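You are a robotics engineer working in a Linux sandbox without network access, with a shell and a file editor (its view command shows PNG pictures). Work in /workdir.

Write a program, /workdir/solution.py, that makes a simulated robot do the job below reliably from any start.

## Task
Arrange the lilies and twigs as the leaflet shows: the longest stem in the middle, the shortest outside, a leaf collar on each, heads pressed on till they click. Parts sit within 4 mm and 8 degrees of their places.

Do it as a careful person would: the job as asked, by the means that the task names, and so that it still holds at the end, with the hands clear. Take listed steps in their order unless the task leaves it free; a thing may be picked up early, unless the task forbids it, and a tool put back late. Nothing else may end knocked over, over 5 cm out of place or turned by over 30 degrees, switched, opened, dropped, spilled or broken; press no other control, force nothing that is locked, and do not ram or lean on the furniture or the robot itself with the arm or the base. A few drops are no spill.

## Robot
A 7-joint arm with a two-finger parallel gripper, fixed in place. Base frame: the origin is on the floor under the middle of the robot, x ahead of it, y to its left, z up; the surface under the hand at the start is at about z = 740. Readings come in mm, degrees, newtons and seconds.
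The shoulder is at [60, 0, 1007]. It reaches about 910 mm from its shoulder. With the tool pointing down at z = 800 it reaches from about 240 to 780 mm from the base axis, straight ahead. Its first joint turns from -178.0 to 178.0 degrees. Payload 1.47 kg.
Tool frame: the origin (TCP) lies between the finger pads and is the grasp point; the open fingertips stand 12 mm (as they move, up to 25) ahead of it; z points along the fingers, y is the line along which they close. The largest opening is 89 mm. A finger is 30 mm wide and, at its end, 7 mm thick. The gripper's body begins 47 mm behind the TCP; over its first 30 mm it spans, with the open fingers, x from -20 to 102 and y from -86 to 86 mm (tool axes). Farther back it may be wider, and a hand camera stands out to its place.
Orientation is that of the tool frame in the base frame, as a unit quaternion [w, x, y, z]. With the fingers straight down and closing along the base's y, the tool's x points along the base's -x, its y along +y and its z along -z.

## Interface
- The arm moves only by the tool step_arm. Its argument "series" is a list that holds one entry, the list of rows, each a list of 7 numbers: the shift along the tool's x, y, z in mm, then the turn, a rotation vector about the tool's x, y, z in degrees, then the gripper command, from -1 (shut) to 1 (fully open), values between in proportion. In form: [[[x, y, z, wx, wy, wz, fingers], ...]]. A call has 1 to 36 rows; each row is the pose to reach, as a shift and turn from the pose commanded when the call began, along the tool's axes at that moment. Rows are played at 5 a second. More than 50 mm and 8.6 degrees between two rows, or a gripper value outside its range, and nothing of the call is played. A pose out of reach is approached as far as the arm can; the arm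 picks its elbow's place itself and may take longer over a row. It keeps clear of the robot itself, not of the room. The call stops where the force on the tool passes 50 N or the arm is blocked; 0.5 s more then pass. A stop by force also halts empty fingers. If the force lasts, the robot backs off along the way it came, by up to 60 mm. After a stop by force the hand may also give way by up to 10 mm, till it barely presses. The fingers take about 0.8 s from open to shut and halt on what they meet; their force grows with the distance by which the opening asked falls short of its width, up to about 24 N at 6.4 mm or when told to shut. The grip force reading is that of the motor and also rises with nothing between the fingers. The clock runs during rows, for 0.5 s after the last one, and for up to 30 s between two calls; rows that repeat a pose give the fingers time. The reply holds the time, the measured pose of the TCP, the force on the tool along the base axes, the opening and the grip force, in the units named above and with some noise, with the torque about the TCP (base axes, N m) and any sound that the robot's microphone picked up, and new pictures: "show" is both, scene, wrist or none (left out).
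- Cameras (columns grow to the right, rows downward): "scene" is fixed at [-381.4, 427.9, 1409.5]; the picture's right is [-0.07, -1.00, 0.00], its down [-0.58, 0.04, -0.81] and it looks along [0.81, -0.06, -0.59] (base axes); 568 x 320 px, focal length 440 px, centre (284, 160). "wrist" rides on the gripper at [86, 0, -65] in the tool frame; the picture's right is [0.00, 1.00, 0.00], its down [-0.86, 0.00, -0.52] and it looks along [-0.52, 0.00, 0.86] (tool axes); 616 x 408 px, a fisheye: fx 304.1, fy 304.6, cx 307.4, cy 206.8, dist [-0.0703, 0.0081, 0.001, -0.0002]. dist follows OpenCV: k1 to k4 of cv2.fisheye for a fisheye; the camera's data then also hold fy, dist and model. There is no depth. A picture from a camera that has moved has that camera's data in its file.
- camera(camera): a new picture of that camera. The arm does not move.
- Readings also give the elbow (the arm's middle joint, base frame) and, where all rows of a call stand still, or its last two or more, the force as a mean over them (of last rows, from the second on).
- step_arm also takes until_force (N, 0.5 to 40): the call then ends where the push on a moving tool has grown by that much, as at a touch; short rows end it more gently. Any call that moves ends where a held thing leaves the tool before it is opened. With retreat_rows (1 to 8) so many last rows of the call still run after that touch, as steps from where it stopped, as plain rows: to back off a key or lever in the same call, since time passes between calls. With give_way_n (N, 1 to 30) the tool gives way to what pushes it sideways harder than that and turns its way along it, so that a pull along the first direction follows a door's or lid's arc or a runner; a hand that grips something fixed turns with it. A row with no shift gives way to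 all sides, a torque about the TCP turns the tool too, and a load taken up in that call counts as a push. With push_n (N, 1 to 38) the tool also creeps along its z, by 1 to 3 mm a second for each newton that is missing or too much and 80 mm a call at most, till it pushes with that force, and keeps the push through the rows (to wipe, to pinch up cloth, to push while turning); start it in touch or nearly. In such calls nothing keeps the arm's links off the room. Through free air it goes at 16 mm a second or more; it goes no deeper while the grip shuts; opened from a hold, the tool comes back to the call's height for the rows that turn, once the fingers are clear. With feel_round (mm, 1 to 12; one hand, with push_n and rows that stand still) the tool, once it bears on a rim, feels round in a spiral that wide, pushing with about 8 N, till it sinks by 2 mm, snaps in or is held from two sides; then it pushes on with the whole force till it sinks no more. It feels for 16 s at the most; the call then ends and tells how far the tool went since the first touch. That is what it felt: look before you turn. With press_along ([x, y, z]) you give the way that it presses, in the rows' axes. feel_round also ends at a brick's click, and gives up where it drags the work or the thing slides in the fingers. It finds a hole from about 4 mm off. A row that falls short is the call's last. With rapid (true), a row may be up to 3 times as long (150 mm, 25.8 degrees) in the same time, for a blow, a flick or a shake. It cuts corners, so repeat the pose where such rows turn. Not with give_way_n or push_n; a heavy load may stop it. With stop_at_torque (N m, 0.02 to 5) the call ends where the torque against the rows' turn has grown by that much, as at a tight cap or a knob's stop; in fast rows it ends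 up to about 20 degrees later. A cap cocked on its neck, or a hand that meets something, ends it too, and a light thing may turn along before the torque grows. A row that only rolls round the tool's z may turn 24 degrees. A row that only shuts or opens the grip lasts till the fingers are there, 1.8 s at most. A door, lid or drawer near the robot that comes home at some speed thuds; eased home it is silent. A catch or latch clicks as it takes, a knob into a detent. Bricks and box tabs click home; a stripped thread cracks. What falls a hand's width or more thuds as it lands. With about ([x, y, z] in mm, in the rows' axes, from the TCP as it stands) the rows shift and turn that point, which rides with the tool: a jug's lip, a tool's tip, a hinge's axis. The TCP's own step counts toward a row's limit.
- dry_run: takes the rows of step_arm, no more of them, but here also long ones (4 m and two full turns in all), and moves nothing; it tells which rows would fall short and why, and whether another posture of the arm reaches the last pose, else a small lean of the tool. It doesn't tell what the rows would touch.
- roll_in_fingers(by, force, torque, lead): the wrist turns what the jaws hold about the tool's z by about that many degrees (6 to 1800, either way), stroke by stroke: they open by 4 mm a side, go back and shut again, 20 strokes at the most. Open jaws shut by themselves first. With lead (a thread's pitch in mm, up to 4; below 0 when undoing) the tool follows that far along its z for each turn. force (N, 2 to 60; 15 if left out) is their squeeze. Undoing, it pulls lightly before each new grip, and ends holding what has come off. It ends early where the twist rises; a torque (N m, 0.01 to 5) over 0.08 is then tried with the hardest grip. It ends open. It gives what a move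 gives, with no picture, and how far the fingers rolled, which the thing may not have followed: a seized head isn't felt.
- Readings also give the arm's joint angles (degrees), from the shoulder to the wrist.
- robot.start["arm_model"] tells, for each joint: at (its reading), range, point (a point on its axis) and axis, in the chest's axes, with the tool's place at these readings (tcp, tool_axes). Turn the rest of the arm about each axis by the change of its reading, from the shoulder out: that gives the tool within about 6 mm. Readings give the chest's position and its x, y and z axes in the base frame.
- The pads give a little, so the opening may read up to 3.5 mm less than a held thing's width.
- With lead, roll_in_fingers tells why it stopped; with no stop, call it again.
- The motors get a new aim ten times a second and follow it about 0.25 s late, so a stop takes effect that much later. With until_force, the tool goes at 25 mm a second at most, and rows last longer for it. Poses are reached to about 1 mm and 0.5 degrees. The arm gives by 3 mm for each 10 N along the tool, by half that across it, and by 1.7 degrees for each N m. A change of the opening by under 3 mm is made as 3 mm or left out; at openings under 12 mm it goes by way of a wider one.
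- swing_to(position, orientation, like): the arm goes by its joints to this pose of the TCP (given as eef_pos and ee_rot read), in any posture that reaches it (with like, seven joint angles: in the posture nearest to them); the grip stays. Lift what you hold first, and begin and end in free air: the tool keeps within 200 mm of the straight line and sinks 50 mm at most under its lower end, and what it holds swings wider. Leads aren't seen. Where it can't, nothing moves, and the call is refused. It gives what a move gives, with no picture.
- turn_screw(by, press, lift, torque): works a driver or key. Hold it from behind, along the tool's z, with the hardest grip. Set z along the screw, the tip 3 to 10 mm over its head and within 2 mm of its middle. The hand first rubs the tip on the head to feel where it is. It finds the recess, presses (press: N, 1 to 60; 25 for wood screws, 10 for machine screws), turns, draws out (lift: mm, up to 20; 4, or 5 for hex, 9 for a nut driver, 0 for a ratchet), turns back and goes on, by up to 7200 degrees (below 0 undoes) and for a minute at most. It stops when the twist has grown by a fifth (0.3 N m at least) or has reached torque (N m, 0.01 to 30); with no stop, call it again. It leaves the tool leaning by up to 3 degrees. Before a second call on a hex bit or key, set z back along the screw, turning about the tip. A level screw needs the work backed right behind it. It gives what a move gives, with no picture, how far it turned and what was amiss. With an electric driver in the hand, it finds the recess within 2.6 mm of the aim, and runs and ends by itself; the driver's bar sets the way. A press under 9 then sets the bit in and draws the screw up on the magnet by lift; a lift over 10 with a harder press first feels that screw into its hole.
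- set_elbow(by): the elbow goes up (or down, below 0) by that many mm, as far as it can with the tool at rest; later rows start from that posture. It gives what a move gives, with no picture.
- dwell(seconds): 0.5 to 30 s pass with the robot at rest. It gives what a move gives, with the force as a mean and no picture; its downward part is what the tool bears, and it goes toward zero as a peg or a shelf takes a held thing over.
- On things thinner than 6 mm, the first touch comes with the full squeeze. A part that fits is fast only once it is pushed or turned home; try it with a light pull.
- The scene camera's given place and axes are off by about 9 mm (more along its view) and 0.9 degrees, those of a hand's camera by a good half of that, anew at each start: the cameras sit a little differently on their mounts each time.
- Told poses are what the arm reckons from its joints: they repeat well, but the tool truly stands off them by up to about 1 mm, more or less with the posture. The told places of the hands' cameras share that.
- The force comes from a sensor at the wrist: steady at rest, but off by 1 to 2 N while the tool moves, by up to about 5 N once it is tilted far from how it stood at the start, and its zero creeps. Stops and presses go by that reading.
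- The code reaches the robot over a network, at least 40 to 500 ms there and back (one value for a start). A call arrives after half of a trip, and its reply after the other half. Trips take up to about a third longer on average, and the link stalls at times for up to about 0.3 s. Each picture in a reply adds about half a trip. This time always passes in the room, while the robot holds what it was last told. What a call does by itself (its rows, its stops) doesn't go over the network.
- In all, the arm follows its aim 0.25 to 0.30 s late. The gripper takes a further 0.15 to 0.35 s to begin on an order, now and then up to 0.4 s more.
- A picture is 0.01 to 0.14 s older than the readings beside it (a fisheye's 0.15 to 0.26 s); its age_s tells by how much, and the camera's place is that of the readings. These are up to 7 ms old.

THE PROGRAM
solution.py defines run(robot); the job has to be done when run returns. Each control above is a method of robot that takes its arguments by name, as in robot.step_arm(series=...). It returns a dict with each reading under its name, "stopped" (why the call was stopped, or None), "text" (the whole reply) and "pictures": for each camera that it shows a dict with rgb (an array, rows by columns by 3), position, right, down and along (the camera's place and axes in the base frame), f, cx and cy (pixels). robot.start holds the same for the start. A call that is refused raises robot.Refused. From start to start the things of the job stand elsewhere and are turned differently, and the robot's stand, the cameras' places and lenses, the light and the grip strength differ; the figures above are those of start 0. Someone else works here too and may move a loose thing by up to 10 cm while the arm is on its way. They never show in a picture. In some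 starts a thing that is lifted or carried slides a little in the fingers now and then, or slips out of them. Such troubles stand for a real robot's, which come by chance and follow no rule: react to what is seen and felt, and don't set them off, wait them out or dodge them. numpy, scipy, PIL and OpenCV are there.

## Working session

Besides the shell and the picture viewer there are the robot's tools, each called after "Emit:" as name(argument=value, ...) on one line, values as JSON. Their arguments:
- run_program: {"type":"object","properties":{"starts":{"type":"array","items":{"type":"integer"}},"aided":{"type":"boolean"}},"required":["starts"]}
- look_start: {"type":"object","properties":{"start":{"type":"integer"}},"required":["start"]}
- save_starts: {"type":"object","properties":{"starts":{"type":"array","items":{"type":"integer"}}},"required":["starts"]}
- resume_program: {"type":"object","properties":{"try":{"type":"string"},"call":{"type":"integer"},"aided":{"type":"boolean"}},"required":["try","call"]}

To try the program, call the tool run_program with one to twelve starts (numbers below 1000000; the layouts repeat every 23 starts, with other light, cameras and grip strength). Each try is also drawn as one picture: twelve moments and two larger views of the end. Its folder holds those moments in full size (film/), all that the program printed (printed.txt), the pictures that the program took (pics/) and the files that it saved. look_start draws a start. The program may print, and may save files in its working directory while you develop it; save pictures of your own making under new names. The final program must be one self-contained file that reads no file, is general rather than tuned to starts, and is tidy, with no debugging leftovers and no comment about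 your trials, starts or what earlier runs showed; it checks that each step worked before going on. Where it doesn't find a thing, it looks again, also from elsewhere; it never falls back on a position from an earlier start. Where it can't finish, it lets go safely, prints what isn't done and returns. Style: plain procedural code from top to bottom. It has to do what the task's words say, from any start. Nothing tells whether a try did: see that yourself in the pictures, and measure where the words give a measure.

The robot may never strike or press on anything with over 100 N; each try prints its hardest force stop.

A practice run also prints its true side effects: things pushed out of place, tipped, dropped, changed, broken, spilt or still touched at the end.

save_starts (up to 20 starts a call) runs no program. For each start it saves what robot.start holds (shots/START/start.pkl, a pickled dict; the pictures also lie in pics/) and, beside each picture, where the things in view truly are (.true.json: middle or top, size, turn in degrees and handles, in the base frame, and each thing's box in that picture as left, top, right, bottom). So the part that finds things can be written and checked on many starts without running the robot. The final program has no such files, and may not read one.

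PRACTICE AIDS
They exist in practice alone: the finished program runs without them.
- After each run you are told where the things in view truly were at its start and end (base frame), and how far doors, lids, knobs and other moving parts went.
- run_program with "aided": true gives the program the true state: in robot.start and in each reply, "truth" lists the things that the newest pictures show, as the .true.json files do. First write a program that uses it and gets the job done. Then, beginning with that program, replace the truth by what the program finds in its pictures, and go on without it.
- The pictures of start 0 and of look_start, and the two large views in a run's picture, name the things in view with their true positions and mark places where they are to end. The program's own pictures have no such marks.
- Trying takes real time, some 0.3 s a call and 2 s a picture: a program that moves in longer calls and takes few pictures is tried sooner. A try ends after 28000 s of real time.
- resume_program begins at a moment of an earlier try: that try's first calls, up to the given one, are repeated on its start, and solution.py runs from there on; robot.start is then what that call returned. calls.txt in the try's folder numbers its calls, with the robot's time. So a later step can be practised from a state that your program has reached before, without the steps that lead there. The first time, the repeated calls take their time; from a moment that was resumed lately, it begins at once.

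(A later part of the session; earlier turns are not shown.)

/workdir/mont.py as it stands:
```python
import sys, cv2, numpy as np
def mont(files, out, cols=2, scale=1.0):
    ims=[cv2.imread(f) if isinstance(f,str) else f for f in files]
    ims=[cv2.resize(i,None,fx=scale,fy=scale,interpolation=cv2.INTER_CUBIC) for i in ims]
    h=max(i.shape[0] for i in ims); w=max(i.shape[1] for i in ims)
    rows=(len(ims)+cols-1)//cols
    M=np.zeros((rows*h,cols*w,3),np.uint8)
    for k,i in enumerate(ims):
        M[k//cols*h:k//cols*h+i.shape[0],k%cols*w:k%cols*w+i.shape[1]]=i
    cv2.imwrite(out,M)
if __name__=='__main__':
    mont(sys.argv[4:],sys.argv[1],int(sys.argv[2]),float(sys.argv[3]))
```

```bash
cd /workdir; python3 mont.py v/c.png 3 1 shots/{12..22}/pics/000_scene.png;  python3 mont.py v/d.png 3 1 shots/{12..22}/pics/000_wrist.png; python3 mont.py v/a.png 1 2 runs/003_start1/pics/000_scene.png runs/003_start1/pics/000_wrist.png
cat > tab.py <<'E'
import json,pickle,numpy as np
for s in range(23):
    st=pickle.load(open(f'shots/{s}/start.pkl','rb'))
    T={}
    for c in ['scene','wrist']:
        d=json.load(open(f'shots/{s}/pics/000_{c}.true.json'))
        for x in d['things']:
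            T[(x['name'],tuple(x['centre']))]=x
    print('start',s,st['eef_pos'],st['ee_rot'],st['joint angles'], 'scene',st['pictures']['scene']['position'],st['pictures']['scene']['f'],st['pictures']['wrist']['f'], np.round(st['pictures']['wrist']['position']-st['eef_pos'],1))
    for k in sorted(T):
        x=T[k]
        if 'stem' in k[0] or 'twig' in k[0]:
            if 'long' not in k[0]: continue
        print('   ',x['name'],x['centre'],x['yaw'],x['tilt'],x['foot_top_z'], 'r=%d'%np.hypot(*x['centre'][:2]), 'az=%d'%np.degrees(np.arctan2(x['centre'][1],x['centre'][0])), {a:b for a,b in x.items() if a not in ('name','centre','yaw','tilt','foot_top_z','box','size')} or '')
E
python3 tab.py
```

```text
start 0 [413.5, 207.4, 1020.2] [0.0, 0.0, 1.0, 0.0] [54.3, -14.1, -21.5, 121.9, -5.4, 71.4, -144.9] scene [-381.4  427.9 1409.5] 439.6 304.1 [-86.2  -0.1  63.6]
    green leaf collar [280.0, 215.0, 755.0] -155.0 0 [740.0, 771.0] r=353 az=37 
    green leaf collar [335.0, 141.0, 755.0] -64.0 0 [740.0, 771.0] r=363 az=22 
    green leaf collar [546.0, 417.0, 755.0] 83.0 0 [740.0, 771.0] r=687 az=37 
    green leaf collar [654.0, 221.0, 767.0] 67.0 0 [752.0, 783.0] r=690 az=18 
    green leaf collar [739.0, 92.0, 767.0] -59.0 0 [752.0, 783.0] r=744 az=7 
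    long green stem [213.0, 531.0, 821.0] -39.0 0 [746.0, 896.0] r=572 az=68 
    white lily head [402.0, 131.0, 755.0] -73.0 73 [711.0, 799.0] r=422 az=18 
    wooden flower stand [419.0, 328.0, 773.0] -60.0 0 [740.0, 807.0] r=532 az=38 
start 1 [434.9, -182.9, 1067.9] [0.0, 0.0, 1.0, 0.0] [-37.4, -12.3, 10.2, 113.1, 2.2, 79.0, 152.1] scene [-418.6 -931.2 1656.9] 439.6 304.1 [-86.4   0.6  64. ]
    green leaf collar [219.0, -325.0, 755.0] -147.0 0 [740.0, 771.0] r=391 az=-56 
    green leaf collar [282.0, -425.0, 767.0] 116.0 0 [752.0, 783.0] r=510 az=-56 
    green leaf collar [415.0, -480.0, 767.0] 28.0 0 [752.0, 783.0] r=634 az=-49 
    green leaf collar [430.0, -566.0, 755.0] 149.0 0 [740.0, 771.0] r=710 az=-52 
    green leaf collar [433.0, -409.0, 767.0] 145.0 0 [752.0, 783.0] r=595 az=-43 
    long green stem [369.0, 181.0, 821.0] -80.0 0 [746.0, 896.0] r=411 az=26 
    white lily head [575.0, -354.0, 756.0] -60.0 73 [712.0, 800.0] r=675 az=-31 
    wooden flower stand [460.0, -107.0, 773.0] -89.0 0 [740.0, 807.0] r=472 az=-13 
start 2 [456.0, -79.8, 1049.0] [0.0, 0.002, 1.0, 0.001] [-40.1, -16.3, 25.0, 118.5, 7.1, 76.4, 162.4] scene [ 865.8 -423.9 1566.2] 272.1 304.1 [-86.8  -0.1  63.3]
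    flower peg board [686.0, 50.0, 750.0] -47.0 0 [740.0, 761.0] r=687 az=4 
    green leaf collar [435.0, 66.0, 755.0] -38.0 0 [740.0, 771.0] r=439 az=8 
    green leaf collar [444.0, 187.0, 755.0] 164.0 0 [740.0, 771.0] r=481 az=22 
    green leaf collar [608.0, -71.0, 767.0] 19.0 0 [752.0, 783.0] r=612 az=-6 
    green leaf collar [614.0, -114.0, 749.0] 67.0 80 [732.0, 766.0] r=624 az=-10 
    green leaf collar [858.0, 152.0, 755.0] -78.0 0 [740.0, 771.0] r=871 az=10 
    white lily head [534.0, 63.0, 765.0] 66.0 67 [726.0, 803.0] r=537 az=6 
    white lily head [654.0, 111.0, 767.0] 15.0 74 [734.0, 801.0] r=663 az=9 
    white lily head [887.0, -19.0, 755.0] -119.0 73 [711.0, 799.0] r=887 az=-1 
    wooden flower stand [527.0, 343.0, 773.0] 164.0 0 [740.0, 807.0] r=628 az=33 
    yellow lily head [743.0, 265.0, 755.0] -66.0 73 [711.0, 799.0] r=788 az=19 
    yellow lily head [751.0, -160.0, 755.0] 64.0 73 [711.0, 799.0] r=767 az=-12 
start 3 [461.2, 223.6, 1097.7] [0.0, 0.0, 1.0, 0.0] [28.6, -3.5, 0.5, 99.4, 0.1, 84.1, -150.9] scene [-106.2  318.6 1665.5] 383.2 304.1 [-86.   -0.1  63.9]
    green leaf collar [277.0, 223.0, 755.0] -177.0 0 [740.0, 771.0] r=355 az=38 
    green leaf collar [472.0, 237.0, 755.0] 174.0 0 [740.0, 771.0] r=528 az=26 
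    green leaf collar [532.0, 96.0, 767.0] 163.0 0 [752.0, 783.0] r=540 az=10 
    green leaf collar [595.0, 401.0, 755.0] 133.0 0 [740.0, 771.0] r=717 az=33 
    green leaf collar [642.0, 175.0, 767.0] -39.0 0 [752.0, 783.0] r=665 az=15 
    long green stem [156.0, 523.0, 821.0] -39.0 0 [746.0, 896.0] r=545 az=73 
    white lily head [852.0, 26.0, 755.0] 135.0 74 [722.0, 789.0] r=852 az=1 
    wooden flower stand [457.0, 412.0, 773.0] 137.0 0 [740.0, 807.0] r=615 az=42 
start 4 [159.9, -366.9, 1049.8] [-0.001, -0.001, 1.0, 0.0] [-75.8, -19.2, 0.9, 122.6, 0.2, 76.6, 104.9] scene [ 290.   506.  1663.8] 276.7 304.1 [-86.8   0.4  63.9]
    green leaf collar [319.0, -440.0, 767.0] 16.0 0 [752.0, 783.0] r=543 az=-54 
    green leaf collar [326.0, -177.0, 755.0] 159.0 0 [740.0, 771.0] r=370 az=-28 
    green leaf collar [403.0, -517.0, 755.0] -15.0 0 [740.0, 771.0] r=655 az=-52 
    green leaf collar [527.0, -86.0, 755.0] -95.0 0 [740.0, 771.0] r=533 az=-9 
    green leaf collar [588.0, -289.0, 755.0] 97.0 0 [740.0, 771.0] r=655 az=-26 
    long green stem [363.0, 297.0, 821.0] -105.0 0 [746.0, 896.0] r=469 az=39 
    white lily head [223.0, -101.0, 753.0] 54.0 78 [710.0, 796.0] r=244 az=-24 
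    wooden flower stand [437.0, -43.0, 773.0] -90.0 0 [740.0, 807.0] r=439 az=-5 
start 5 [411.0, 50.0, 1123.6] [0.0, 0.001, 1.0, 0.0] [81.9, -42.3, -46.2, 111.5, -29.5, 99.3, -140.9] scene [  11.7  125.  2144.5] 439.6 304.1 [-86.8  -0.1  63.8]
    green leaf collar [298.0, -465.0, 755.0] 41.0 0 [740.0, 771.0] r=552 az=-57 
    green leaf collar [445.0, -648.0, 755.0] -84.0 0 [740.0, 771.0] r=786 az=-55 
    green leaf collar [569.0, -228.0, 755.0] 89.0 0 [740.0, 771.0] r=612 az=-21 
    green leaf collar [599.0, -147.0, 755.0] 23.0 0 [740.0, 771.0] r=616 az=-13 
    green leaf collar [644.0, -493.0, 755.0] -22.0 0 [740.0, 771.0] r=811 az=-37 
    long green stem [395.0, 204.0, 821.0] -108.0 0 [746.0, 896.0] r=444 az=27 
    white lily head [590.0, -335.0, 756.0] -58.0 73 [712.0, 800.0] r=678 az=-29 
    wooden flower stand [364.0, -133.0, 773.0] -69.0 0 [740.0, 807.0] r=387 az=-20 
start 6 [450.3, 82.4, 1020.6] [0.0, 0.0, 1.0, 0.0] [89.0, -38.9, -59.8, 121.8, -33.2, 81.9, -138.9] scene [-218.1  362.8 1606.6] 407.6 304.1 [-86.7  -0.2  63.6]
    green leaf collar [308.0, 327.0, 755.0] 114.0 0 [740.0, 771.0] r=449 az=46 
    green leaf collar [414.0, 143.0, 755.0] 2.0 0 [740.0, 771.0] r=438 az=19 
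    green leaf collar [537.0, 181.0, 767.0] -148.0 0 [752.0, 783.0] r=566 az=18 
    green leaf collar [562.0, 425.0, 755.0] 143.0 0 [740.0, 771.0] r=704 az=37 
    green leaf collar [802.0, 278.0, 755.0] -151.0 0 [740.0, 771.0] r=848 az=19 
    long green stem [169.0, 536.0, 821.0] -54.0 0 [746.0, 896.0] r=562 az=72 
    white lily head [579.0, 81.0, 767.0] 44.0 74 [734.0, 800.0] r=584 az=7 
    wooden flower stand [445.0, 390.0, 773.0] -41.0 0 [740.0, 807.0] r=591 az=41 
start 7 [419.4, -330.6, 1038.9] [0.0, 0.0, 1.0, 0.0] [-39.0, 1.7, -3.6, 103.1, 0.1, 75.2, 137.3] scene [ 213.5  431.3 1573.2] 367.4 304.1 [-86.4  -0.1  64. ]
    green leaf collar [326.0, -491.0, 755.0] -43.0 0 [740.0, 771.0] r=589 az=-56 
    green leaf collar [344.0, -293.0, 755.0] -1.0 0 [740.0, 771.0] r=451 az=-40 
    green leaf collar [379.0, -356.0, 755.0] -57.0 0 [740.0, 771.0] r=519 az=-43 
    green leaf collar [425.0, -459.0, 767.0] 171.0 0 [752.0, 783.0] r=625 az=-47 
    green leaf collar [636.0, -426.0, 755.0] -26.0 0 [740.0, 771.0] r=765 az=-33 
    long green stem [476.0, 139.0, 821.0] -111.0 0 [746.0, 896.0] r=495 az=16 
    white lily head [339.0, -692.0, 755.0] 1.0 73 [711.0, 799.0] r=770 az=-63 
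    wooden flower stand [484.0, -197.0, 773.0] -91.0 0 [740.0, 807.0] r=522 az=-22 
start 8 [487.3, -176.7, 1030.7] [0.0, 0.0, 1.0, -0.001] [-23.3, -3.3, 0.9, 110.1, 0.0, 73.1, 157.5] scene [-147.   393.6 1605.4] 392.1 304.1 [-86.6  -0.1  64.1]
    green leaf collar [425.0, 40.0, 755.0] -44.0 0 [740.0, 771.0] r=426 az=5 
    green leaf collar [501.0, 80.0, 755.0] 53.0 0 [740.0, 771.0] r=507 az=9 
    green leaf collar [549.0, 81.0, 747.0] 52.0 89 [739.0, 755.0] r=554 az=8 
    green leaf collar [690.0, -24.0, 767.0] -134.0 0 [752.0, 783.0] r=690 az=-1 
    green leaf collar [721.0, -99.0, 767.0] -46.0 0 [752.0, 783.0] r=727 az=-7 
    long green stem [244.0, 430.0, 821.0] -40.0 0 [746.0, 896.0] r=494 az=60 
    white lily head [833.0, 40.0, 767.0] -43.0 74 [734.0, 801.0] r=833 az=2 
    wooden flower stand [439.0, 297.0, 773.0] -142.0 0 [740.0, 807.0] r=530 az=34 
start 9 [458.2, -76.6, 1063.0] [0.001, -0.001, 1.0, -0.001] [-39.4, -16.0, 24.7, 116.1, 6.7, 78.5, 163.0] scene [  129.7 -1095.2  1456.2] 339.4 304.1 [-86.5   0.2  63.9]
    green leaf collar [218.0, -497.0, 755.0] 154.0 0 [740.0, 771.0] r=542 az=-66 
    green leaf collar [320.0, -600.0, 767.0] -84.0 0 [752.0, 783.0] r=680 az=-61 
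    green leaf collar [407.0, -375.0, 767.0] -162.0 0 [752.0, 783.0] r=553 az=-42 
    green leaf collar [609.0, -503.0, 755.0] -55.0 0 [740.0, 771.0] r=789 az=-39 
    green leaf collar [616.0, -159.0, 755.0] 102.0 0 [740.0, 771.0] r=636 az=-14 
    long green stem [483.0, 115.0, 821.0] -90.0 0 [746.0, 896.0] r=496 az=13 
    white lily head [528.0, -563.0, 766.0] 94.0 77 [728.0, 803.0] r=771 az=-46 
    wooden flower stand [388.0, -160.0, 773.0] -116.0 0 [740.0, 807.0] r=419 az=-22 
start 10 [374.5, 114.9, 1118.1] [0.0, -0.001, 1.0, 0.0] [68.8, -34.4, -33.0, 116.8, -18.0, 92.9, -140.4] scene [ 149.5  794.8 1507.2] 380.5 304.1 [-86.3  -0.1  63.7]
    green leaf collar [441.0, -1.0, 767.0] -125.0 0 [752.0, 783.0] r=441 az=0 
    green leaf collar [468.0, 111.0, 755.0] -14.0 0 [740.0, 771.0] r=480 az=13 
    green leaf collar [526.0, -145.0, 767.0] 119.0 0 [752.0, 783.0] r=545 az=-15 
    green leaf collar [529.0, -29.0, 767.0] -105.0 0 [752.0, 783.0] r=529 az=-3 
    green leaf collar [611.0, 86.0, 755.0] -145.0 0 [740.0, 771.0] r=617 az=8 
    long green stem [465.0, 504.0, 821.0] -104.0 0 [746.0, 896.0] r=685 az=47 
    white lily head [526.0, -272.0, 756.0] 128.0 73 [712.0, 800.0] r=592 az=-27 
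    wooden flower stand [449.0, 233.0, 773.0] 167.0 0 [740.0, 807.0] r=505 az=27 
start 11 [396.3, -0.6, 1109.8] [-0.001, 0.0, 1.0, -0.001] [-87.0, -57.7, 45.9, 115.0, 39.5, 107.9, 136.2] scene [ -306.8 -1050.4  1559.7] 439.6 304.1 [-86.   -0.2  64.1]
    green leaf collar [344.0, -400.0, 767.0] -122.0 0 [752.0, 783.0] r=527 az=-49 
    green leaf collar [346.0, -223.0, 755.0] 147.0 0 [740.0, 771.0] r=411 az=-32 
    green leaf collar [362.0, -148.0, 755.0] 24.0 0 [740.0, 771.0] r=391 az=-22 
    green leaf collar [374.0, -312.0, 755.0] 28.0 0 [740.0, 771.0] r=487 az=-39 
    green leaf collar [436.0, -479.0, 767.0] 165.0 0 [752.0, 783.0] r=647 az=-47 
    long green stem [402.0, 206.0, 821.0] -97.0 0 [746.0, 896.0] r=451 az=27 
    white lily head [660.0, -542.0, 755.0] -165.0 73 [711.0, 799.0] r=854 az=-39 
    wooden flower stand [529.0, -153.0, 773.0] -101.0 0 [740.0, 807.0] r=550 az=-16 
start 12 [387.3, -235.6, 1056.6] [0.0, 0.0, 1.0, 0.0] [-40.0, -14.8, 3.7, 117.6, 1.0, 77.2, 143.4] scene [ 226.3  835.  1540.3] 322.8 304.1 [-86.   -0.3  63.6]
    green leaf collar [374.0, 184.0, 755.0] 146.0 0 [740.0, 771.0] r=416 az=26 
    green leaf collar [441.0, -358.0, 755.0] 157.0 0 [740.0, 771.0] r=568 az=-39 
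    green leaf collar [485.0, -135.0, 767.0] -94.0 0 [752.0, 783.0] r=503 az=-15 
    green leaf collar [602.0, 99.0, 755.0] 113.0 0 [740.0, 771.0] r=610 az=9 
    green leaf collar [659.0, -220.0, 755.0] 103.0 0 [740.0, 771.0] r=694 az=-18 
    long green stem [430.0, 487.0, 821.0] -71.0 0 [746.0, 896.0] r=649 az=48 
    white lily head [534.0, -243.0, 767.0] -59.0 74 [734.0, 801.0] r=586 az=-24 
    wooden flower stand [500.0, 193.0, 773.0] -93.0 0 [740.0, 807.0] r=535 az=21 
start 13 [377.0, -289.3, 1080.3] [0.0, 0.0, 1.0, 0.0] [-28.0, -9.9, -12.9, 108.7, -2.3, 81.0, 139.5] scene [ 110.2  405.3 1520.5] 339.8 304.1 [-86.6   0.   63.7]
    green leaf collar [240.0, -388.0, 755.0] 76.0 0 [740.0, 771.0] r=456 az=-58 
    green leaf collar [443.0, -486.0, 767.0] -78.0 0 [752.0, 783.0] r=657 az=-47 
    green leaf collar [463.0, -632.0, 767.0] 98.0 0 [752.0, 783.0] r=783 az=-53 
    green leaf collar [476.0, -401.0, 767.0] -23.0 0 [752.0, 783.0] r=622 az=-40 
    green leaf collar [580.0, -279.0, 755.0] -77.0 0 [740.0, 771.0] r=643 az=-25 
    long green stem [371.0, 148.0, 821.0] -88.0 0 [746.0, 896.0] r=399 az=21 
    white lily head [268.0, -519.0, 755.0] -25.0 73 [711.0, 799.0] r=584 az=-62 
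    wooden flower stand [452.0, -100.0, 773.0] -175.0 0 [740.0, 807.0] r=462 az=-12 
start 14 [374.0, 103.2, 1043.0] [0.0, 0.0, 1.0, 0.0] [69.0, -39.2, -37.4, 130.4, -22.7, 83.1, -138.7] scene [-387.5  415.2 1458.5] 435.2 304.1 [-86.6   0.5  63.8]
    green leaf collar [378.0, 227.0, 755.0] -8.0 0 [740.0, 771.0] r=440 az=30 
    green leaf collar [458.0, 43.0, 755.0] 124.0 0 [740.0, 771.0] r=460 az=5 
    green leaf collar [525.0, 439.0, 755.0] -52.0 0 [740.0, 771.0] r=684 az=39 
    green leaf collar [585.0, 344.0, 755.0] -41.0 0 [740.0, 771.0] r=678 az=30 
    green leaf collar [721.0, -1.0, 755.0] -129.0 0 [740.0, 771.0] r=721 az=0 
    long green stem [182.0, 632.0, 821.0] -40.0 0 [746.0, 896.0] r=657 az=73 
    white lily head [688.0, 185.0, 767.0] -113.0 74 [734.0, 801.0] r=712 az=15 
    wooden flower stand [384.0, 385.0, 773.0] -41.0 0 [740.0, 807.0] r=543 az=45 
start 15 [439.7, 59.1, 1109.4] [0.0, 0.001, 1.0, 0.0] [84.6, -37.5, -52.0, 109.7, -28.8, 94.8, -143.4] scene [   5.6 -678.  1662.5] 324.9 304.1 [-85.9   0.   63.7]
    green leaf collar [345.0, -387.0, 767.0] 11.0 0 [752.0, 783.0] r=518 az=-48 
    green leaf collar [353.0, -587.0, 755.0] 88.0 0 [740.0, 771.0] r=684 az=-58 
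    green leaf collar [463.0, -341.0, 767.0] 161.0 0 [752.0, 783.0] r=575 az=-36 
    green leaf collar [480.0, -656.0, 755.0] 79.0 0 [740.0, 771.0] r=812 az=-53 
    green leaf collar [512.0, -480.0, 767.0] 177.0 0 [752.0, 783.0] r=701 az=-43 
    long green stem [321.0, 116.0, 821.0] -87.0 0 [746.0, 896.0] r=341 az=19 
    white lily head [255.0, -479.0, 762.0] -137.0 86 [734.0, 790.0] r=542 az=-61 
    wooden flower stand [386.0, -147.0, 773.0] -147.0 0 [740.0, 807.0] r=413 az=-20 
start 16 [389.8, 39.3, 1064.3] [0.0, 0.0, 1.0, 0.0] [75.5, -48.6, -44.9, 125.5, -32.0, 92.8, -139.6] scene [ -75.6  585.7 1694.3] 368.6 304.1 [-86.6  -0.4  63.7]
    green leaf collar [309.0, 199.0, 755.0] 108.0 0 [740.0, 771.0] r=367 az=32 
    green leaf collar [355.0, 281.0, 755.0] 63.0 0 [740.0, 771.0] r=452 az=38 
    green leaf collar [480.0, 111.0, 755.0] -97.0 0 [740.0, 771.0] r=492 az=13 
    green leaf collar [590.0, 154.0, 767.0] 116.0 0 [752.0, 783.0] r=609 az=14 
    green leaf collar [614.0, 402.0, 755.0] 126.0 0 [740.0, 771.0] r=733 az=33 
    long green stem [188.0, 567.0, 821.0] -41.0 0 [746.0, 896.0] r=597 az=71 
    white lily head [583.0, -116.0, 754.0] 31.0 78 [717.0, 791.0] r=594 az=-11 
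    wooden flower stand [421.0, 399.0, 773.0] 142.0 0 [740.0, 807.0] r=580 az=43 
start 17 [427.6, 102.5, 1069.4] [0.0, 0.001, 1.0, 0.0] [88.3, -38.7, -52.4, 117.4, -29.7, 88.8, -136.4] scene [-171.5  623.8 1664.8] 301.6 304.1 [-86.2  -0.4  63.8]
    green leaf collar [180.0, 356.0, 755.0] 138.0 0 [740.0, 771.0] r=398 az=63 
    green leaf collar [347.0, 379.0, 755.0] 122.0 0 [740.0, 771.0] r=513 az=47 
    green leaf collar [501.0, 300.0, 767.0] 1.0 0 [752.0, 783.0] r=583 az=30 
    green leaf collar [562.0, 179.0, 767.0] -136.0 0 [752.0, 783.0] r=589 az=17 
    green leaf collar [692.0, 290.0, 755.0] 120.0 0 [740.0, 771.0] r=750 az=22 
    long green stem [95.0, 655.0, 821.0] -44.0 0 [746.0, 896.0] r=661 az=81 
    white lily head [427.0, 174.0, 767.0] -179.0 74 [734.0, 801.0] r=461 az=22 
    white lily head [645.0, 19.0, 755.0] 117.0 73 [711.0, 799.0] r=645 az=1 
    wooden flower stand [366.0, 523.0, 773.0] 146.0 0 [740.0, 807.0] r=638 az=55 
    yellow lily head [402.0, 123.0, 755.0] 2.0 73 [711.0, 799.0] r=420 az=17 
start 18 [139.2, 453.0, 1053.0] [0.0, 0.0, 1.0, 0.0] [78.9, -3.9, 1.2, 107.1, 0.1, 76.7, -100.0] scene [ 538.7 -555.1 1921. ] 417.3 304.1 [-86.3   0.   63.9]
    green leaf collar [412.0, 185.0, 755.0] 126.0 0 [740.0, 771.0] r=451 az=24 
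    green leaf collar [502.0, 100.0, 767.0] 23.0 0 [752.0, 783.0] r=511 az=11 
    green leaf collar [692.0, 363.0, 755.0] 127.0 0 [740.0, 771.0] r=781 az=27 
    green leaf collar [794.0, 292.0, 755.0] 116.0 0 [740.0, 771.0] r=845 az=20 
    green leaf collar [825.0, 171.0, 755.0] 92.0 0 [740.0, 771.0] r=842 az=11 
    long green stem [153.0, 554.0, 821.0] -53.0 0 [746.0, 896.0] r=574 az=74 
    white lily head [454.0, 178.0, 755.0] -169.0 73 [711.0, 799.0] r=487 az=21 
    wooden flower stand [447.0, 410.0, 773.0] 46.0 0 [740.0, 807.0] r=606 az=42 
start 19 [444.2, -0.8, 1052.2] [-0.001, -0.001, 1.0, 0.0] [79.3, -44.6, -55.9, 118.9, -35.6, 90.0, -147.3] scene [  41.   629.6 1874.2] 439.6 304.1 [-86.1  -0.5  63.8]
    green leaf collar [342.0, -243.0, 755.0] 125.0 0 [740.0, 771.0] r=419 az=-35 
    green leaf collar [430.0, -17.0, 755.0] -78.0 0 [740.0, 771.0] r=430 az=-2 
    green leaf collar [513.0, -506.0, 755.0] -177.0 0 [740.0, 771.0] r=720 az=-44 
    green leaf collar [663.0, -464.0, 755.0] -34.0 0 [740.0, 771.0] r=809 az=-34 
    green leaf collar [675.0, -31.0, 755.0] 73.0 0 [740.0, 771.0] r=675 az=-2 
    long green stem [467.0, 291.0, 821.0] -88.0 0 [746.0, 896.0] r=550 az=31 
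    white lily head [391.0, -76.0, 755.0] 170.0 73 [711.0, 799.0] r=398 az=-10 
    wooden flower stand [575.0, -14.0, 773.0] -91.0 0 [740.0, 807.0] r=575 az=-1 
start 20 [417.8, 122.4, 1029.3] [0.0, 0.0, 1.0, 0.0] [90.2, -40.0, -54.1, 124.2, -31.6, 83.1, -132.1] scene [  76.8 -794.3 1489.7] 333.8 304.1 [-86.5   0.   63.4]
    green leaf collar [297.0, -347.0, 755.0] -107.0 0 [740.0, 771.0] r=456 az=-49 
    green leaf collar [339.0, -7.0, 755.0] -54.0 0 [740.0, 771.0] r=339 az=-1 
    green leaf collar [465.0, -323.0, 767.0] 174.0 0 [752.0, 783.0] r=566 az=-34 
    green leaf collar [479.0, -198.0, 755.0] -178.0 0 [740.0, 771.0] r=518 az=-22 
    green leaf collar [674.0, -280.0, 755.0] -33.0 0 [740.0, 771.0] r=729 az=-22 
    long green stem [472.0, 331.0, 821.0] -84.0 0 [746.0, 896.0] r=576 az=35 
    white lily head [271.0, -178.0, 752.0] 34.0 67 [708.0, 797.0] r=324 az=-33 
    wooden flower stand [547.0, 21.0, 773.0] -117.0 0 [740.0, 807.0] r=547 az=2 
start 21 [222.4, 326.0, 1042.6] [-0.001, -0.001, 1.0, 0.0] [64.4, -22.4, -0.7, 126.5, -0.2, 75.9, -116.4] scene [-405.8  300.2 1565.5] 424.3 304.1 [-86.1  -0.2  64. ]
    green leaf collar [221.0, 315.0, 755.0] 122.0 0 [740.0, 771.0] r=384 az=54 
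    green leaf collar [412.0, 162.0, 767.0] -60.0 0 [752.0, 783.0] r=442 az=21 
    green leaf collar [452.0, 57.0, 747.0] 119.0 89 [739.0, 755.0] r=455 az=7 
    green leaf collar [500.0, 223.0, 767.0] 144.0 0 [752.0, 783.0] r=547 az=24 
    green leaf collar [605.0, 419.0, 755.0] 139.0 0 [740.0, 771.0] r=735 az=34 
    long green stem [52.0, 607.0, 821.0] -33.0 0 [746.0, 896.0] r=609 az=85 
    white lily head [325.0, 297.0, 755.0] -85.0 72 [712.0, 799.0] r=440 az=42 
    wooden flower stand [293.0, 441.0, 773.0] -42.0 0 [740.0, 807.0] r=529 az=56 
start 22 [365.9, 110.8, 1118.5] [0.0, -0.001, 1.0, 0.001] [64.1, -34.9, -29.7, 118.1, -16.4, 92.9, -141.9] scene [-212.7  524.4 1564.3] 333.6 304.1 [-86.6   0.   63.9]
    green leaf collar [392.0, 166.0, 755.0] -41.0 0 [740.0, 771.0] r=425 az=22 
    green leaf collar [562.0, 162.0, 767.0] 163.0 0 [752.0, 783.0] r=584 az=16 
    green leaf collar [661.0, 347.0, 755.0] 153.0 0 [740.0, 771.0] r=746 az=27 
    green leaf collar [684.0, -78.0, 755.0] -34.0 0 [740.0, 771.0] r=688 az=-6 
    green leaf collar [780.0, 115.0, 767.0] 145.0 0 [752.0, 783.0] r=788 az=8 
    long green stem [132.0, 516.0, 821.0] -47.0 0 [746.0, 896.0] r=532 az=75 
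    white lily head [729.0, 65.0, 766.0] 32.0 77 [729.0, 802.0] r=731 az=5 
    wooden flower stand [414.0, 356.0, 773.0] -27.0 0 [740.0, 807.0] r=546 az=40 
```

View /workdir/v/c.png

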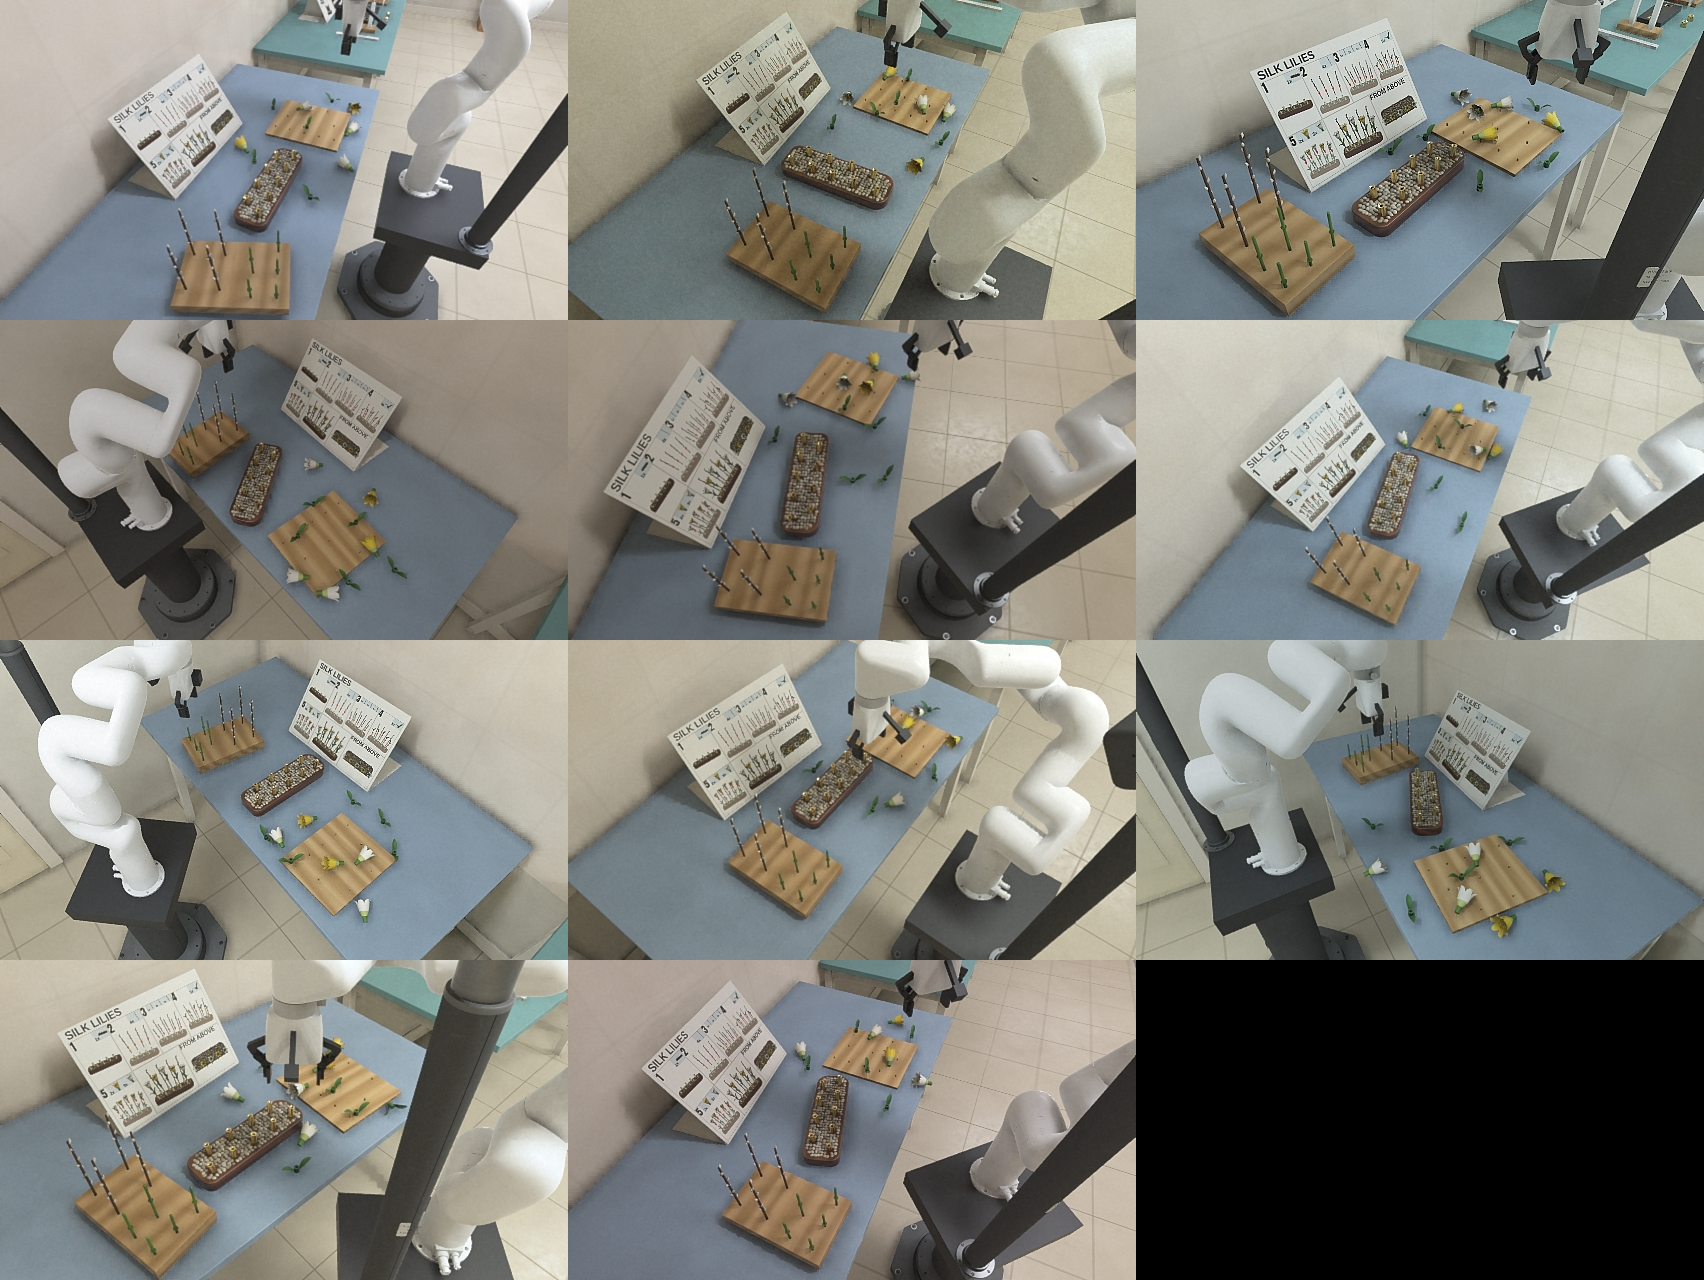

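View /workdir/v/d.png

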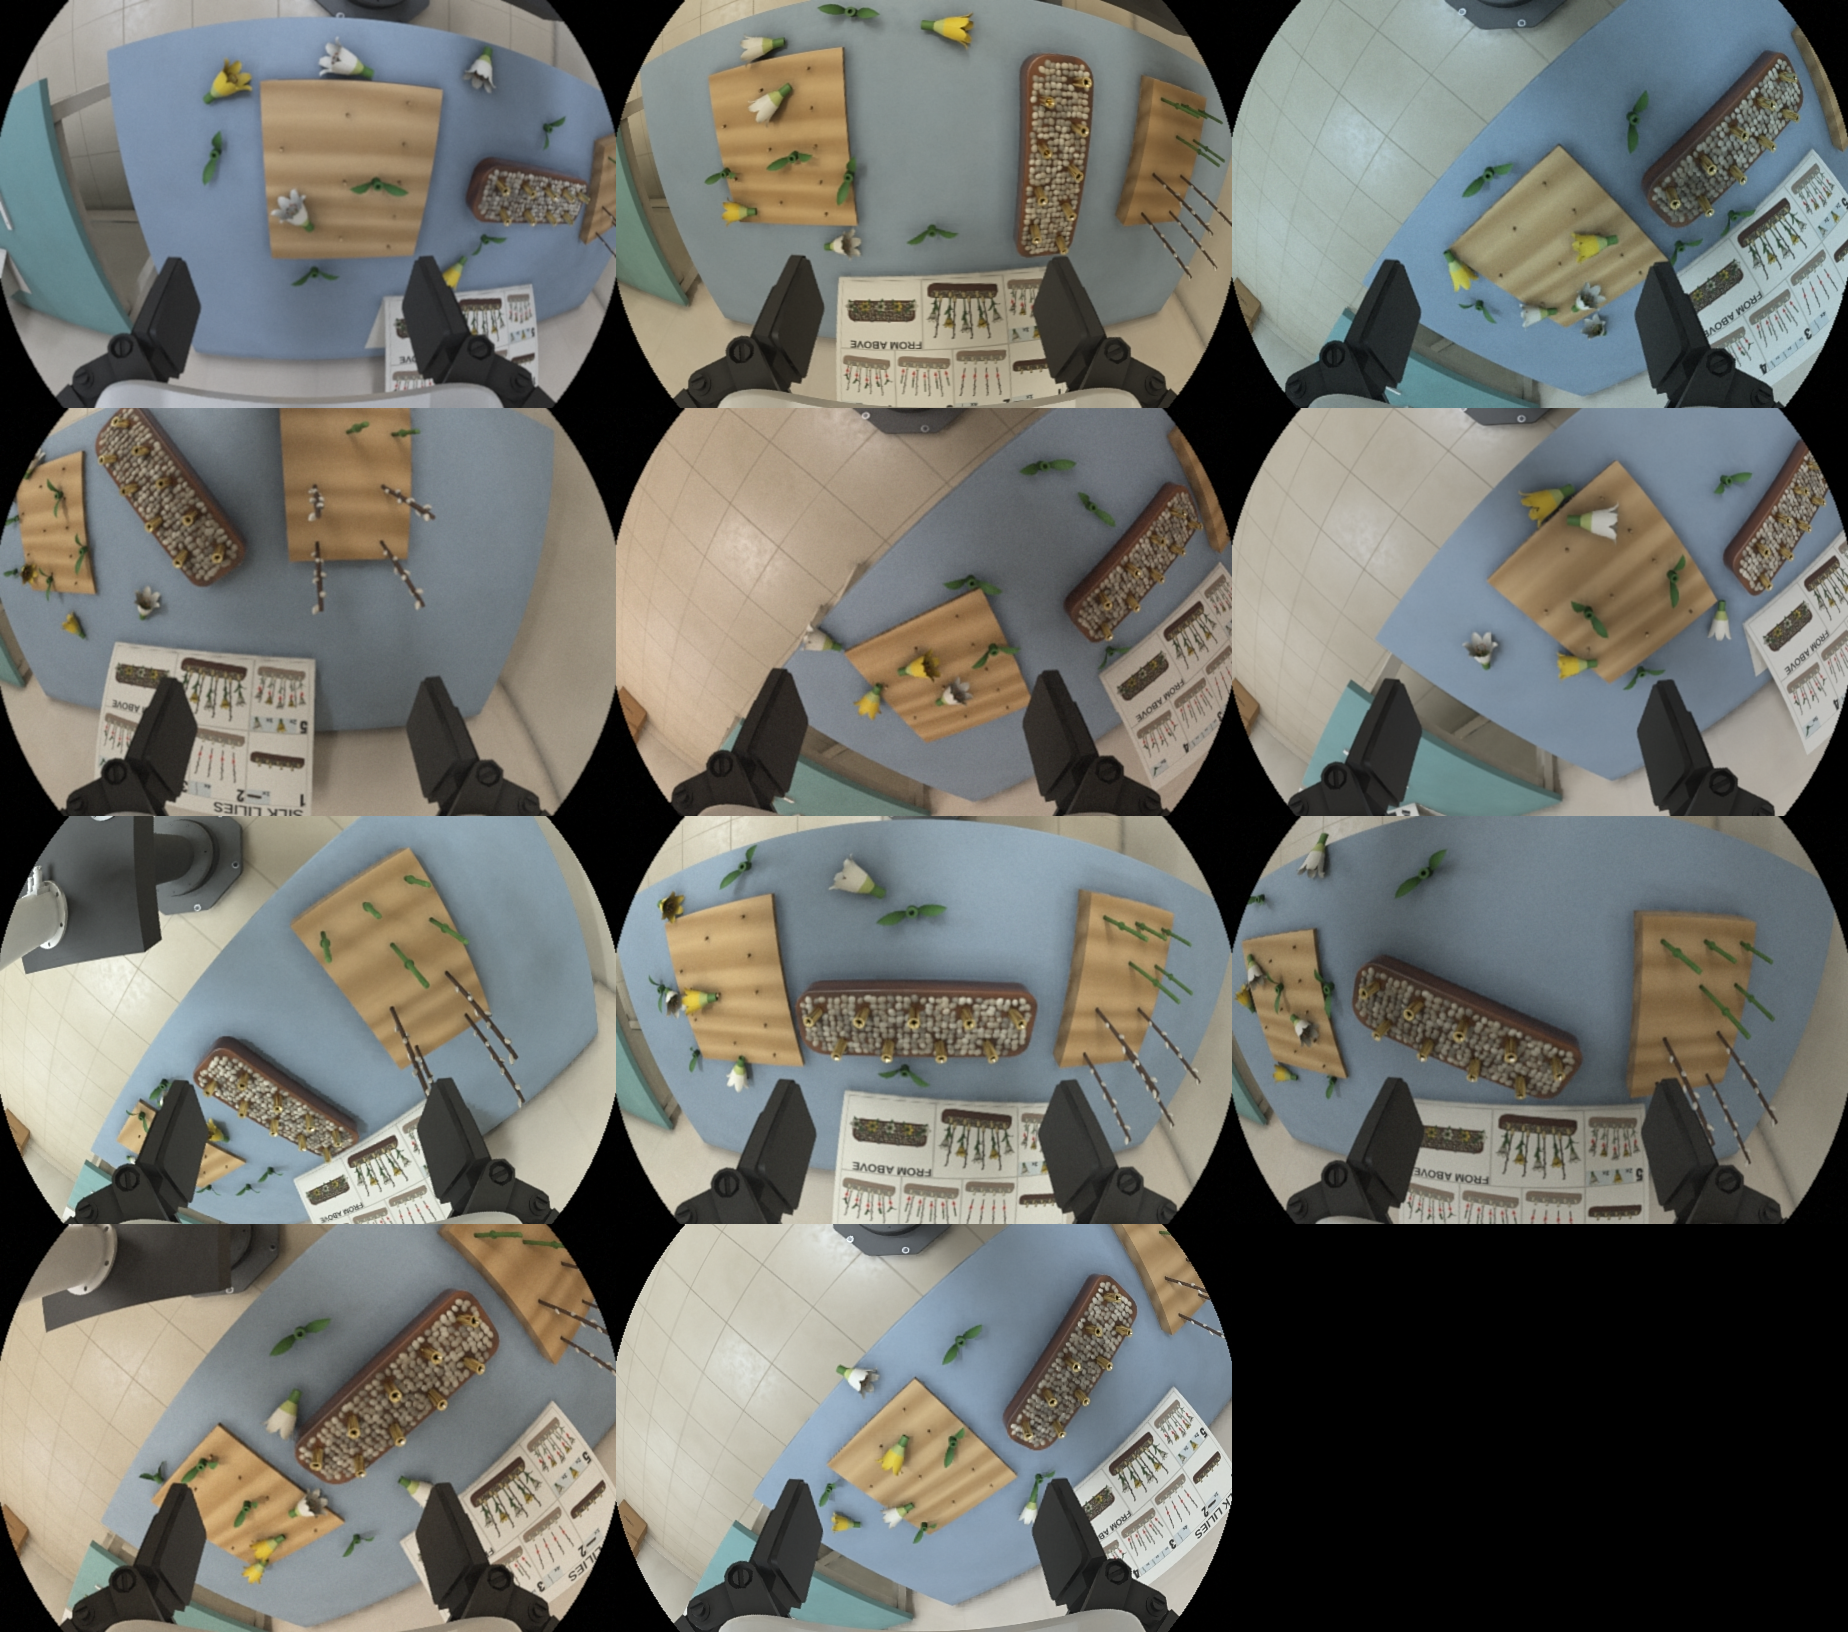

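```bash
cd /workdir; mkdir -p dev; cat > dev/xlib.py <<'E'
import numpy as np, pickle, time
from scipy.spatial.transform import Rotation as Rot
np.set_printoptions(precision=2, suppress=True, linewidth=150)
class G: pass
g=G()
def unit(v):
    v=np.asarray(v,float); return v/np.linalg.norm(v)
def pose(r=None):
    r=r or g.last
    w,x,y,z=r['ee_rot']
    return np.array(r['eef_pos'],float), Rot.from_quat([x,y,z,w]).as_matrix()
def init(robot):
    g.robot=robot; g.last=robot.start; g.grip=1.0; g.shots=[]
def frame(z,x):
    z=unit(z); x=np.asarray(x,float); x=unit(x-z*(x@z)); return np.column_stack([x,np.cross(z,x),z])
def tool(az,tilt=0):
    # fingers lean away along azimuth az; the camera is on the rear/under side
    a=np.radians(az); t=np.radians(tilt); h=np.array([np.cos(a),np.sin(a),0])
    return frame(h*np.sin(t)+np.array([0,0,-np.cos(t)]), -h*np.cos(t)-np.array([0,0,np.sin(t)]))
def toolup(az,tilt=0):
    R=tool(az,tilt); return R@np.diag([-1,-1,1])
def rows(p,R,grip,step=40,turn=8,hold=0):
    p0,R0=pose()
    d=R0.T@(np.asarray(p)-p0); w=Rot.from_matrix(R0.T@R).as_rotvec(degrees=True)
    n=int(max(1,np.ceil(np.linalg.norm(d)/step),np.ceil(np.linalg.norm(w)/turn)))
    return [[*map(float,d*k/n),*map(float,w*k/n),float(grip)] for k in list(range(1,n+1))+[n]*hold]
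def move(p,R=None,grip=None,show=None,step=40,turn=8,hold=0,**kw):
    if R is None: R=pose()[1]
    if grip is not None: g.grip=grip
    while True:
        rs=rows(p,R,g.grip,step,turn,hold)
        a=dict(series=[rs[:36]],**kw)
        if show and len(rs)<=36: a['show']=show
        g.last=g.robot.step_arm(**a)
        if len(rs)<=36 or g.last['stopped']: break
    e=np.linalg.norm(pose()[0]-p)
    if g.last['stopped'] or e>3: print('MOVE',np.array(p),'err',e,g.last['text'])
    if show: g.shots.append({k:v for k,v in g.last.items()})
    return g.last
def swing(p,R,like=None):
    x,y,z,w=Rot.from_matrix(R).as_quat()
    kw={} if like is None else dict(like=[float(v) for v in like])
    g.last=g.robot.swing_to(position=[float(v) for v in p],orientation=[float(w),float(x),float(y),float(z)],**kw)
    return g.last
def snap(cam='wrist'):
    r=g.robot.camera(camera=cam)
    d=dict(g.last); d.update(r); g.shots.append(d); return r
CAM=np.array([86,0,-65.]); ALONG=unit([-0.5184,0,0.8552])
def view(target,dist,R):
    return np.asarray(target,float)-R@(CAM+ALONG*dist)
def save(name='shots.pkl'):
    pickle.dump(g.shots,open(name,'wb'))
def ap(mm): return mm/88.8*2-1
E
cat > dev/e1.py <<'E'
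def run(robot):
    init(robot)
    print(robot.start['truth'])
    p,R=pose()
    # leaflet
    for y in (-200,-110,-20,60):
        move([640,y,1010],tool(0,10),show='wrist',hold=1)
        print(g.last['text'])
    r=snap(); print(r.keys(), r['text'])
    move([520,-107,1010],tool(0,0),show='wrist',hold=1)
    move([520,-107,880],tool(0,0),show='wrist',hold=1)
    move([520,-190,860],tool(0,0),show='wrist',hold=1)
    move([520,-30,860],tool(0,0),show='wrist',hold=1)
    move([420,-107,860],tool(0,0),show='wrist',hold=1)
    move([400,-107,880],tool(0,25),show='wrist',hold=1)
    move([400,-107,1000],tool(0,0))
    move([433,-409,900],tool(0,0),show='wrist',hold=1)
    move([433,-409,820],tool(0,0),show='wrist',hold=1)
    move([575,-354,860],tool(0,0),show='wrist',hold=1)
    move([575,-354,820],tool(0,0),show='wrist',hold=1)
    move([575,-354,820],tool(0,0),grip=-1,show='wrist',hold=6)
    print(g.last['text'])
    move([575,-354,820],tool(0,0),grip=0,show='wrist',hold=6)
    print(g.last['text'])
    move([450,-100,1100],tool(0,0),grip=1)
    move([400,181,1050],tool(0,0),show='wrist',hold=1)
    move([330,181,950],tool(0,0),show='both',hold=1)
    print(g.last['truth'])
    p,R=pose()
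    r=robot.dry_run(series=[[[-600,0,0,0,0,0,1]]]); print(r)
    r=robot.dry_run(series=[[[-100,0,0,0,0,0,1],[-100,0,0,0,0,170,1]]]); print(r)
    save()
E
cat dev/xlib.py dev/e1.py > solution.py
```

```text
(no output)
```

Emit:
run_program(starts=[1], aided=true)

```text
start 1: the program ran to its end; ended at 43 s after 23 calls; force stops 0; side effects: none; picture: runs/004_start1/film.png
truly, at the start (base frame, mm): wooden flower stand middle [460.0, -107.0, 773.0], turned -89.0 degrees; short green stem middle [300.0, 230.0, 796.0], turned -80.0 degrees; green leaf collar middle [430.0, -566.0, 755.0], turned 149.0 degrees; medium green stem middle [359.0, 240.0, 808.0], turned -80.0 degrees; green leaf collar middle [282.0, -425.0, 767.0], turned 116.0 degrees; long green stem middle [369.0, 181.0, 821.0], turned -80.0 degrees; green leaf collar middle [433.0, -409.0, 767.0], turned 145.0 degrees; medium green stem middle [320.0, 112.0, 808.0], turned -80.0 degrees; green leaf collar middle [415.0, -480.0, 767.0], turned 28.0 degrees; short green stem middle [310.0, 171.0, 796.0], turned -80.0 degrees; green leaf collar middle [219.0, -325.0, 755.0], turned -147.0 degrees; brown willow twig middle [437.0, 237.0, 852.0], turned -80.0 degrees; brown willow twig middle [452.0, 148.0, 852.0], turned -80.0 degrees; brown willow twig middle [515.0, 250.0, 852.0], turned -80.0 degrees; brown willow twig middle [530.0, 162.0, 852.0], turned -80.0 degrees; white lily head middle [575.0, -354.0, 756.0], turned -60.0 degrees
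truly, at the end (base frame, mm): wooden flower stand middle [460.0, -107.0, 773.0], turned -89.0 degrees; short green stem middle [300.0, 230.0, 796.0], turned -80.0 degrees; green leaf collar middle [430.0, -566.0, 755.0], turned 149.0 degrees; medium green stem middle [359.0, 240.0, 808.0], turned -80.0 degrees; green leaf collar middle [282.0, -425.0, 767.0], turned 116.0 degrees; long green stem middle [369.0, 181.0, 821.0], turned -80.0 degrees; green leaf collar middle [433.0, -409.0, 767.0], turned 145.0 degrees; medium green stem middle [320.0, 112.0, 808.0], turned -80.0 degrees; green leaf collar middle [415.0, -480.0, 767.0], turned 28.0 degrees; short green stem middle [310.0, 171.0, 796.0], turned -80.0 degrees; green leaf collar middle [219.0, -325.0, 755.0], turned -147.0 degrees; brown willow twig middle [437.0, 237.0, 852.0], turned -80.0 degrees; brown willow twig middle [452.0, 148.0, 852.0], turned -80.0 degrees; brown willow twig middle [515.0, 250.0, 852.0], turned -80.0 degrees; brown willow twig middle [530.0, 162.0, 852.0], turned -80.0 degrees; white lily head middle [575.0, -354.0, 756.0], turned -60.0 degrees
 at the shoulder); short by 1.0 mm and 141.0 degrees; another posture of the arm reaches the last pose)', 'truth': [{'name': 'wooden flower stand', 'centre': [460.0, -107.0, 773.0], 'size': [330.0, 105.0, 67.0], 'yaw': -89.0, 'tilt': 0, 'foot_top_z': [740.0, 807.0]}, {'name': 'short green stem', 'centre': [300.0, 230.0, 796.0], 'size': [11.0, 11.0, 100.0], 'yaw': -80.0, 'tilt': 0, 'foot_top_z': [746.0, 846.0]}, {'name': 'green leaf collar', 'centre': [430.0, -566.0, 755.0], 'size': [84.0, 15.0, 31.0], 'yaw': 149.0, 'tilt': 0, 'foot_top_z': [740.0, 771.0]}, {'name': 'medium green stem', 'centre': [359.0, 240.0, 808.0], 'size': [11.0, 11.0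, 125.0], 'yaw': -80.0, 'tilt': 0, 'foot_top_z': [746.0, 871.0]}, {'name': 'green leaf collar', 'centre': [282.0, -425.0, 767.0], 'size': [84.0, 15.0, 31.0], 'yaw': 116.0, 'tilt': 0, 'foot_top_z': [752.0, 783.0]}, {'name': 'long green stem', 'centre': [369.0, 181.0, 821.0], 'size': [11.0, 11.0, 150.0], 'yaw': -80.0, 'tilt': 0, 'foot_top_z': [746.0, 896.0]}, {'name': 'green leaf collar', 'centre': [433.0, -409.0, 767.0], 'size': [84.0, 15.0, 31.0], 'yaw': 145.0, 'tilt': 0, 'foot_top_z': [752.0, 783.0]}, {'name': 'medium green stem', 'centre': [320.0, 112.0, 808.0], 'size': [11.0, 11.0, 125.0], 'yaw': -80.0, 'tilt': 0, 'foot_top_z': [746.0, 871.0]}, {'name': 'green leaf collar', 'centre': [415.0, -480.0, 767.0], 'size': [84.0, 15.0, 31.0], 'yaw': 28.0, 'tilt': 0, 'foot_top_z': [752.0, 783.0]}, {'name': 'short green stem', 'centre': [310.0, 171.0, 796.0], 'size': [11.0, 11.0, 100.0], 'yaw': -80.0, 'tilt': 0, 'foot_top_z': [746.0, 846.0]}, {'name': 'green leaf collar', 'centre': [219.0, -325.0, 755.0], 'size': [84.0, 15.0, 31.0], 'yaw': -147.0, 'tilt': 0, 'foot_top_z': [740.0, 771.0]}, {'name': 'brown willow twig', 'centre': [437.0, 237.0, 852.0], 'size': [18.0, 18.0, 213.0], 'yaw': -80.0, 'tilt': 1, 'foot_top_z': [746.0, 959.0]}, {'name': 'brown willow twig', 'centre': [452.0, 148.0, 852.0], 'size': [18.0, 18.0, 213.0], 'yaw': -80.0, 'tilt': 1, 'foot_top_z': [746.0, 959.0]}, {'name': 'brown willow twig', 'centre': [515.0, 250.0, 852.0], 'size': [18.0, 18.0, 213.0], 'yaw': -80.0, 'tilt': 1, 'foot_top_z': [746.0, 959.0]}, {'name': 'brown willow twig', 'centre': [530.0, 162.0, 852.0], 'size': [18.0, 18.0, 213.0], 'yaw': -80.0, 'tilt': 1, 'foot_top_z': [746.0, 959.0]}, {'name': 'white lily head', 'centre': [575.0, -354.0, 756.0], 'size': [56.0, 50.0, 63.0], 'yaw': -60.0, 'tilt':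 73, 'foot_top_z': [712.0, 800.0]}], 'pictures': {}}
```

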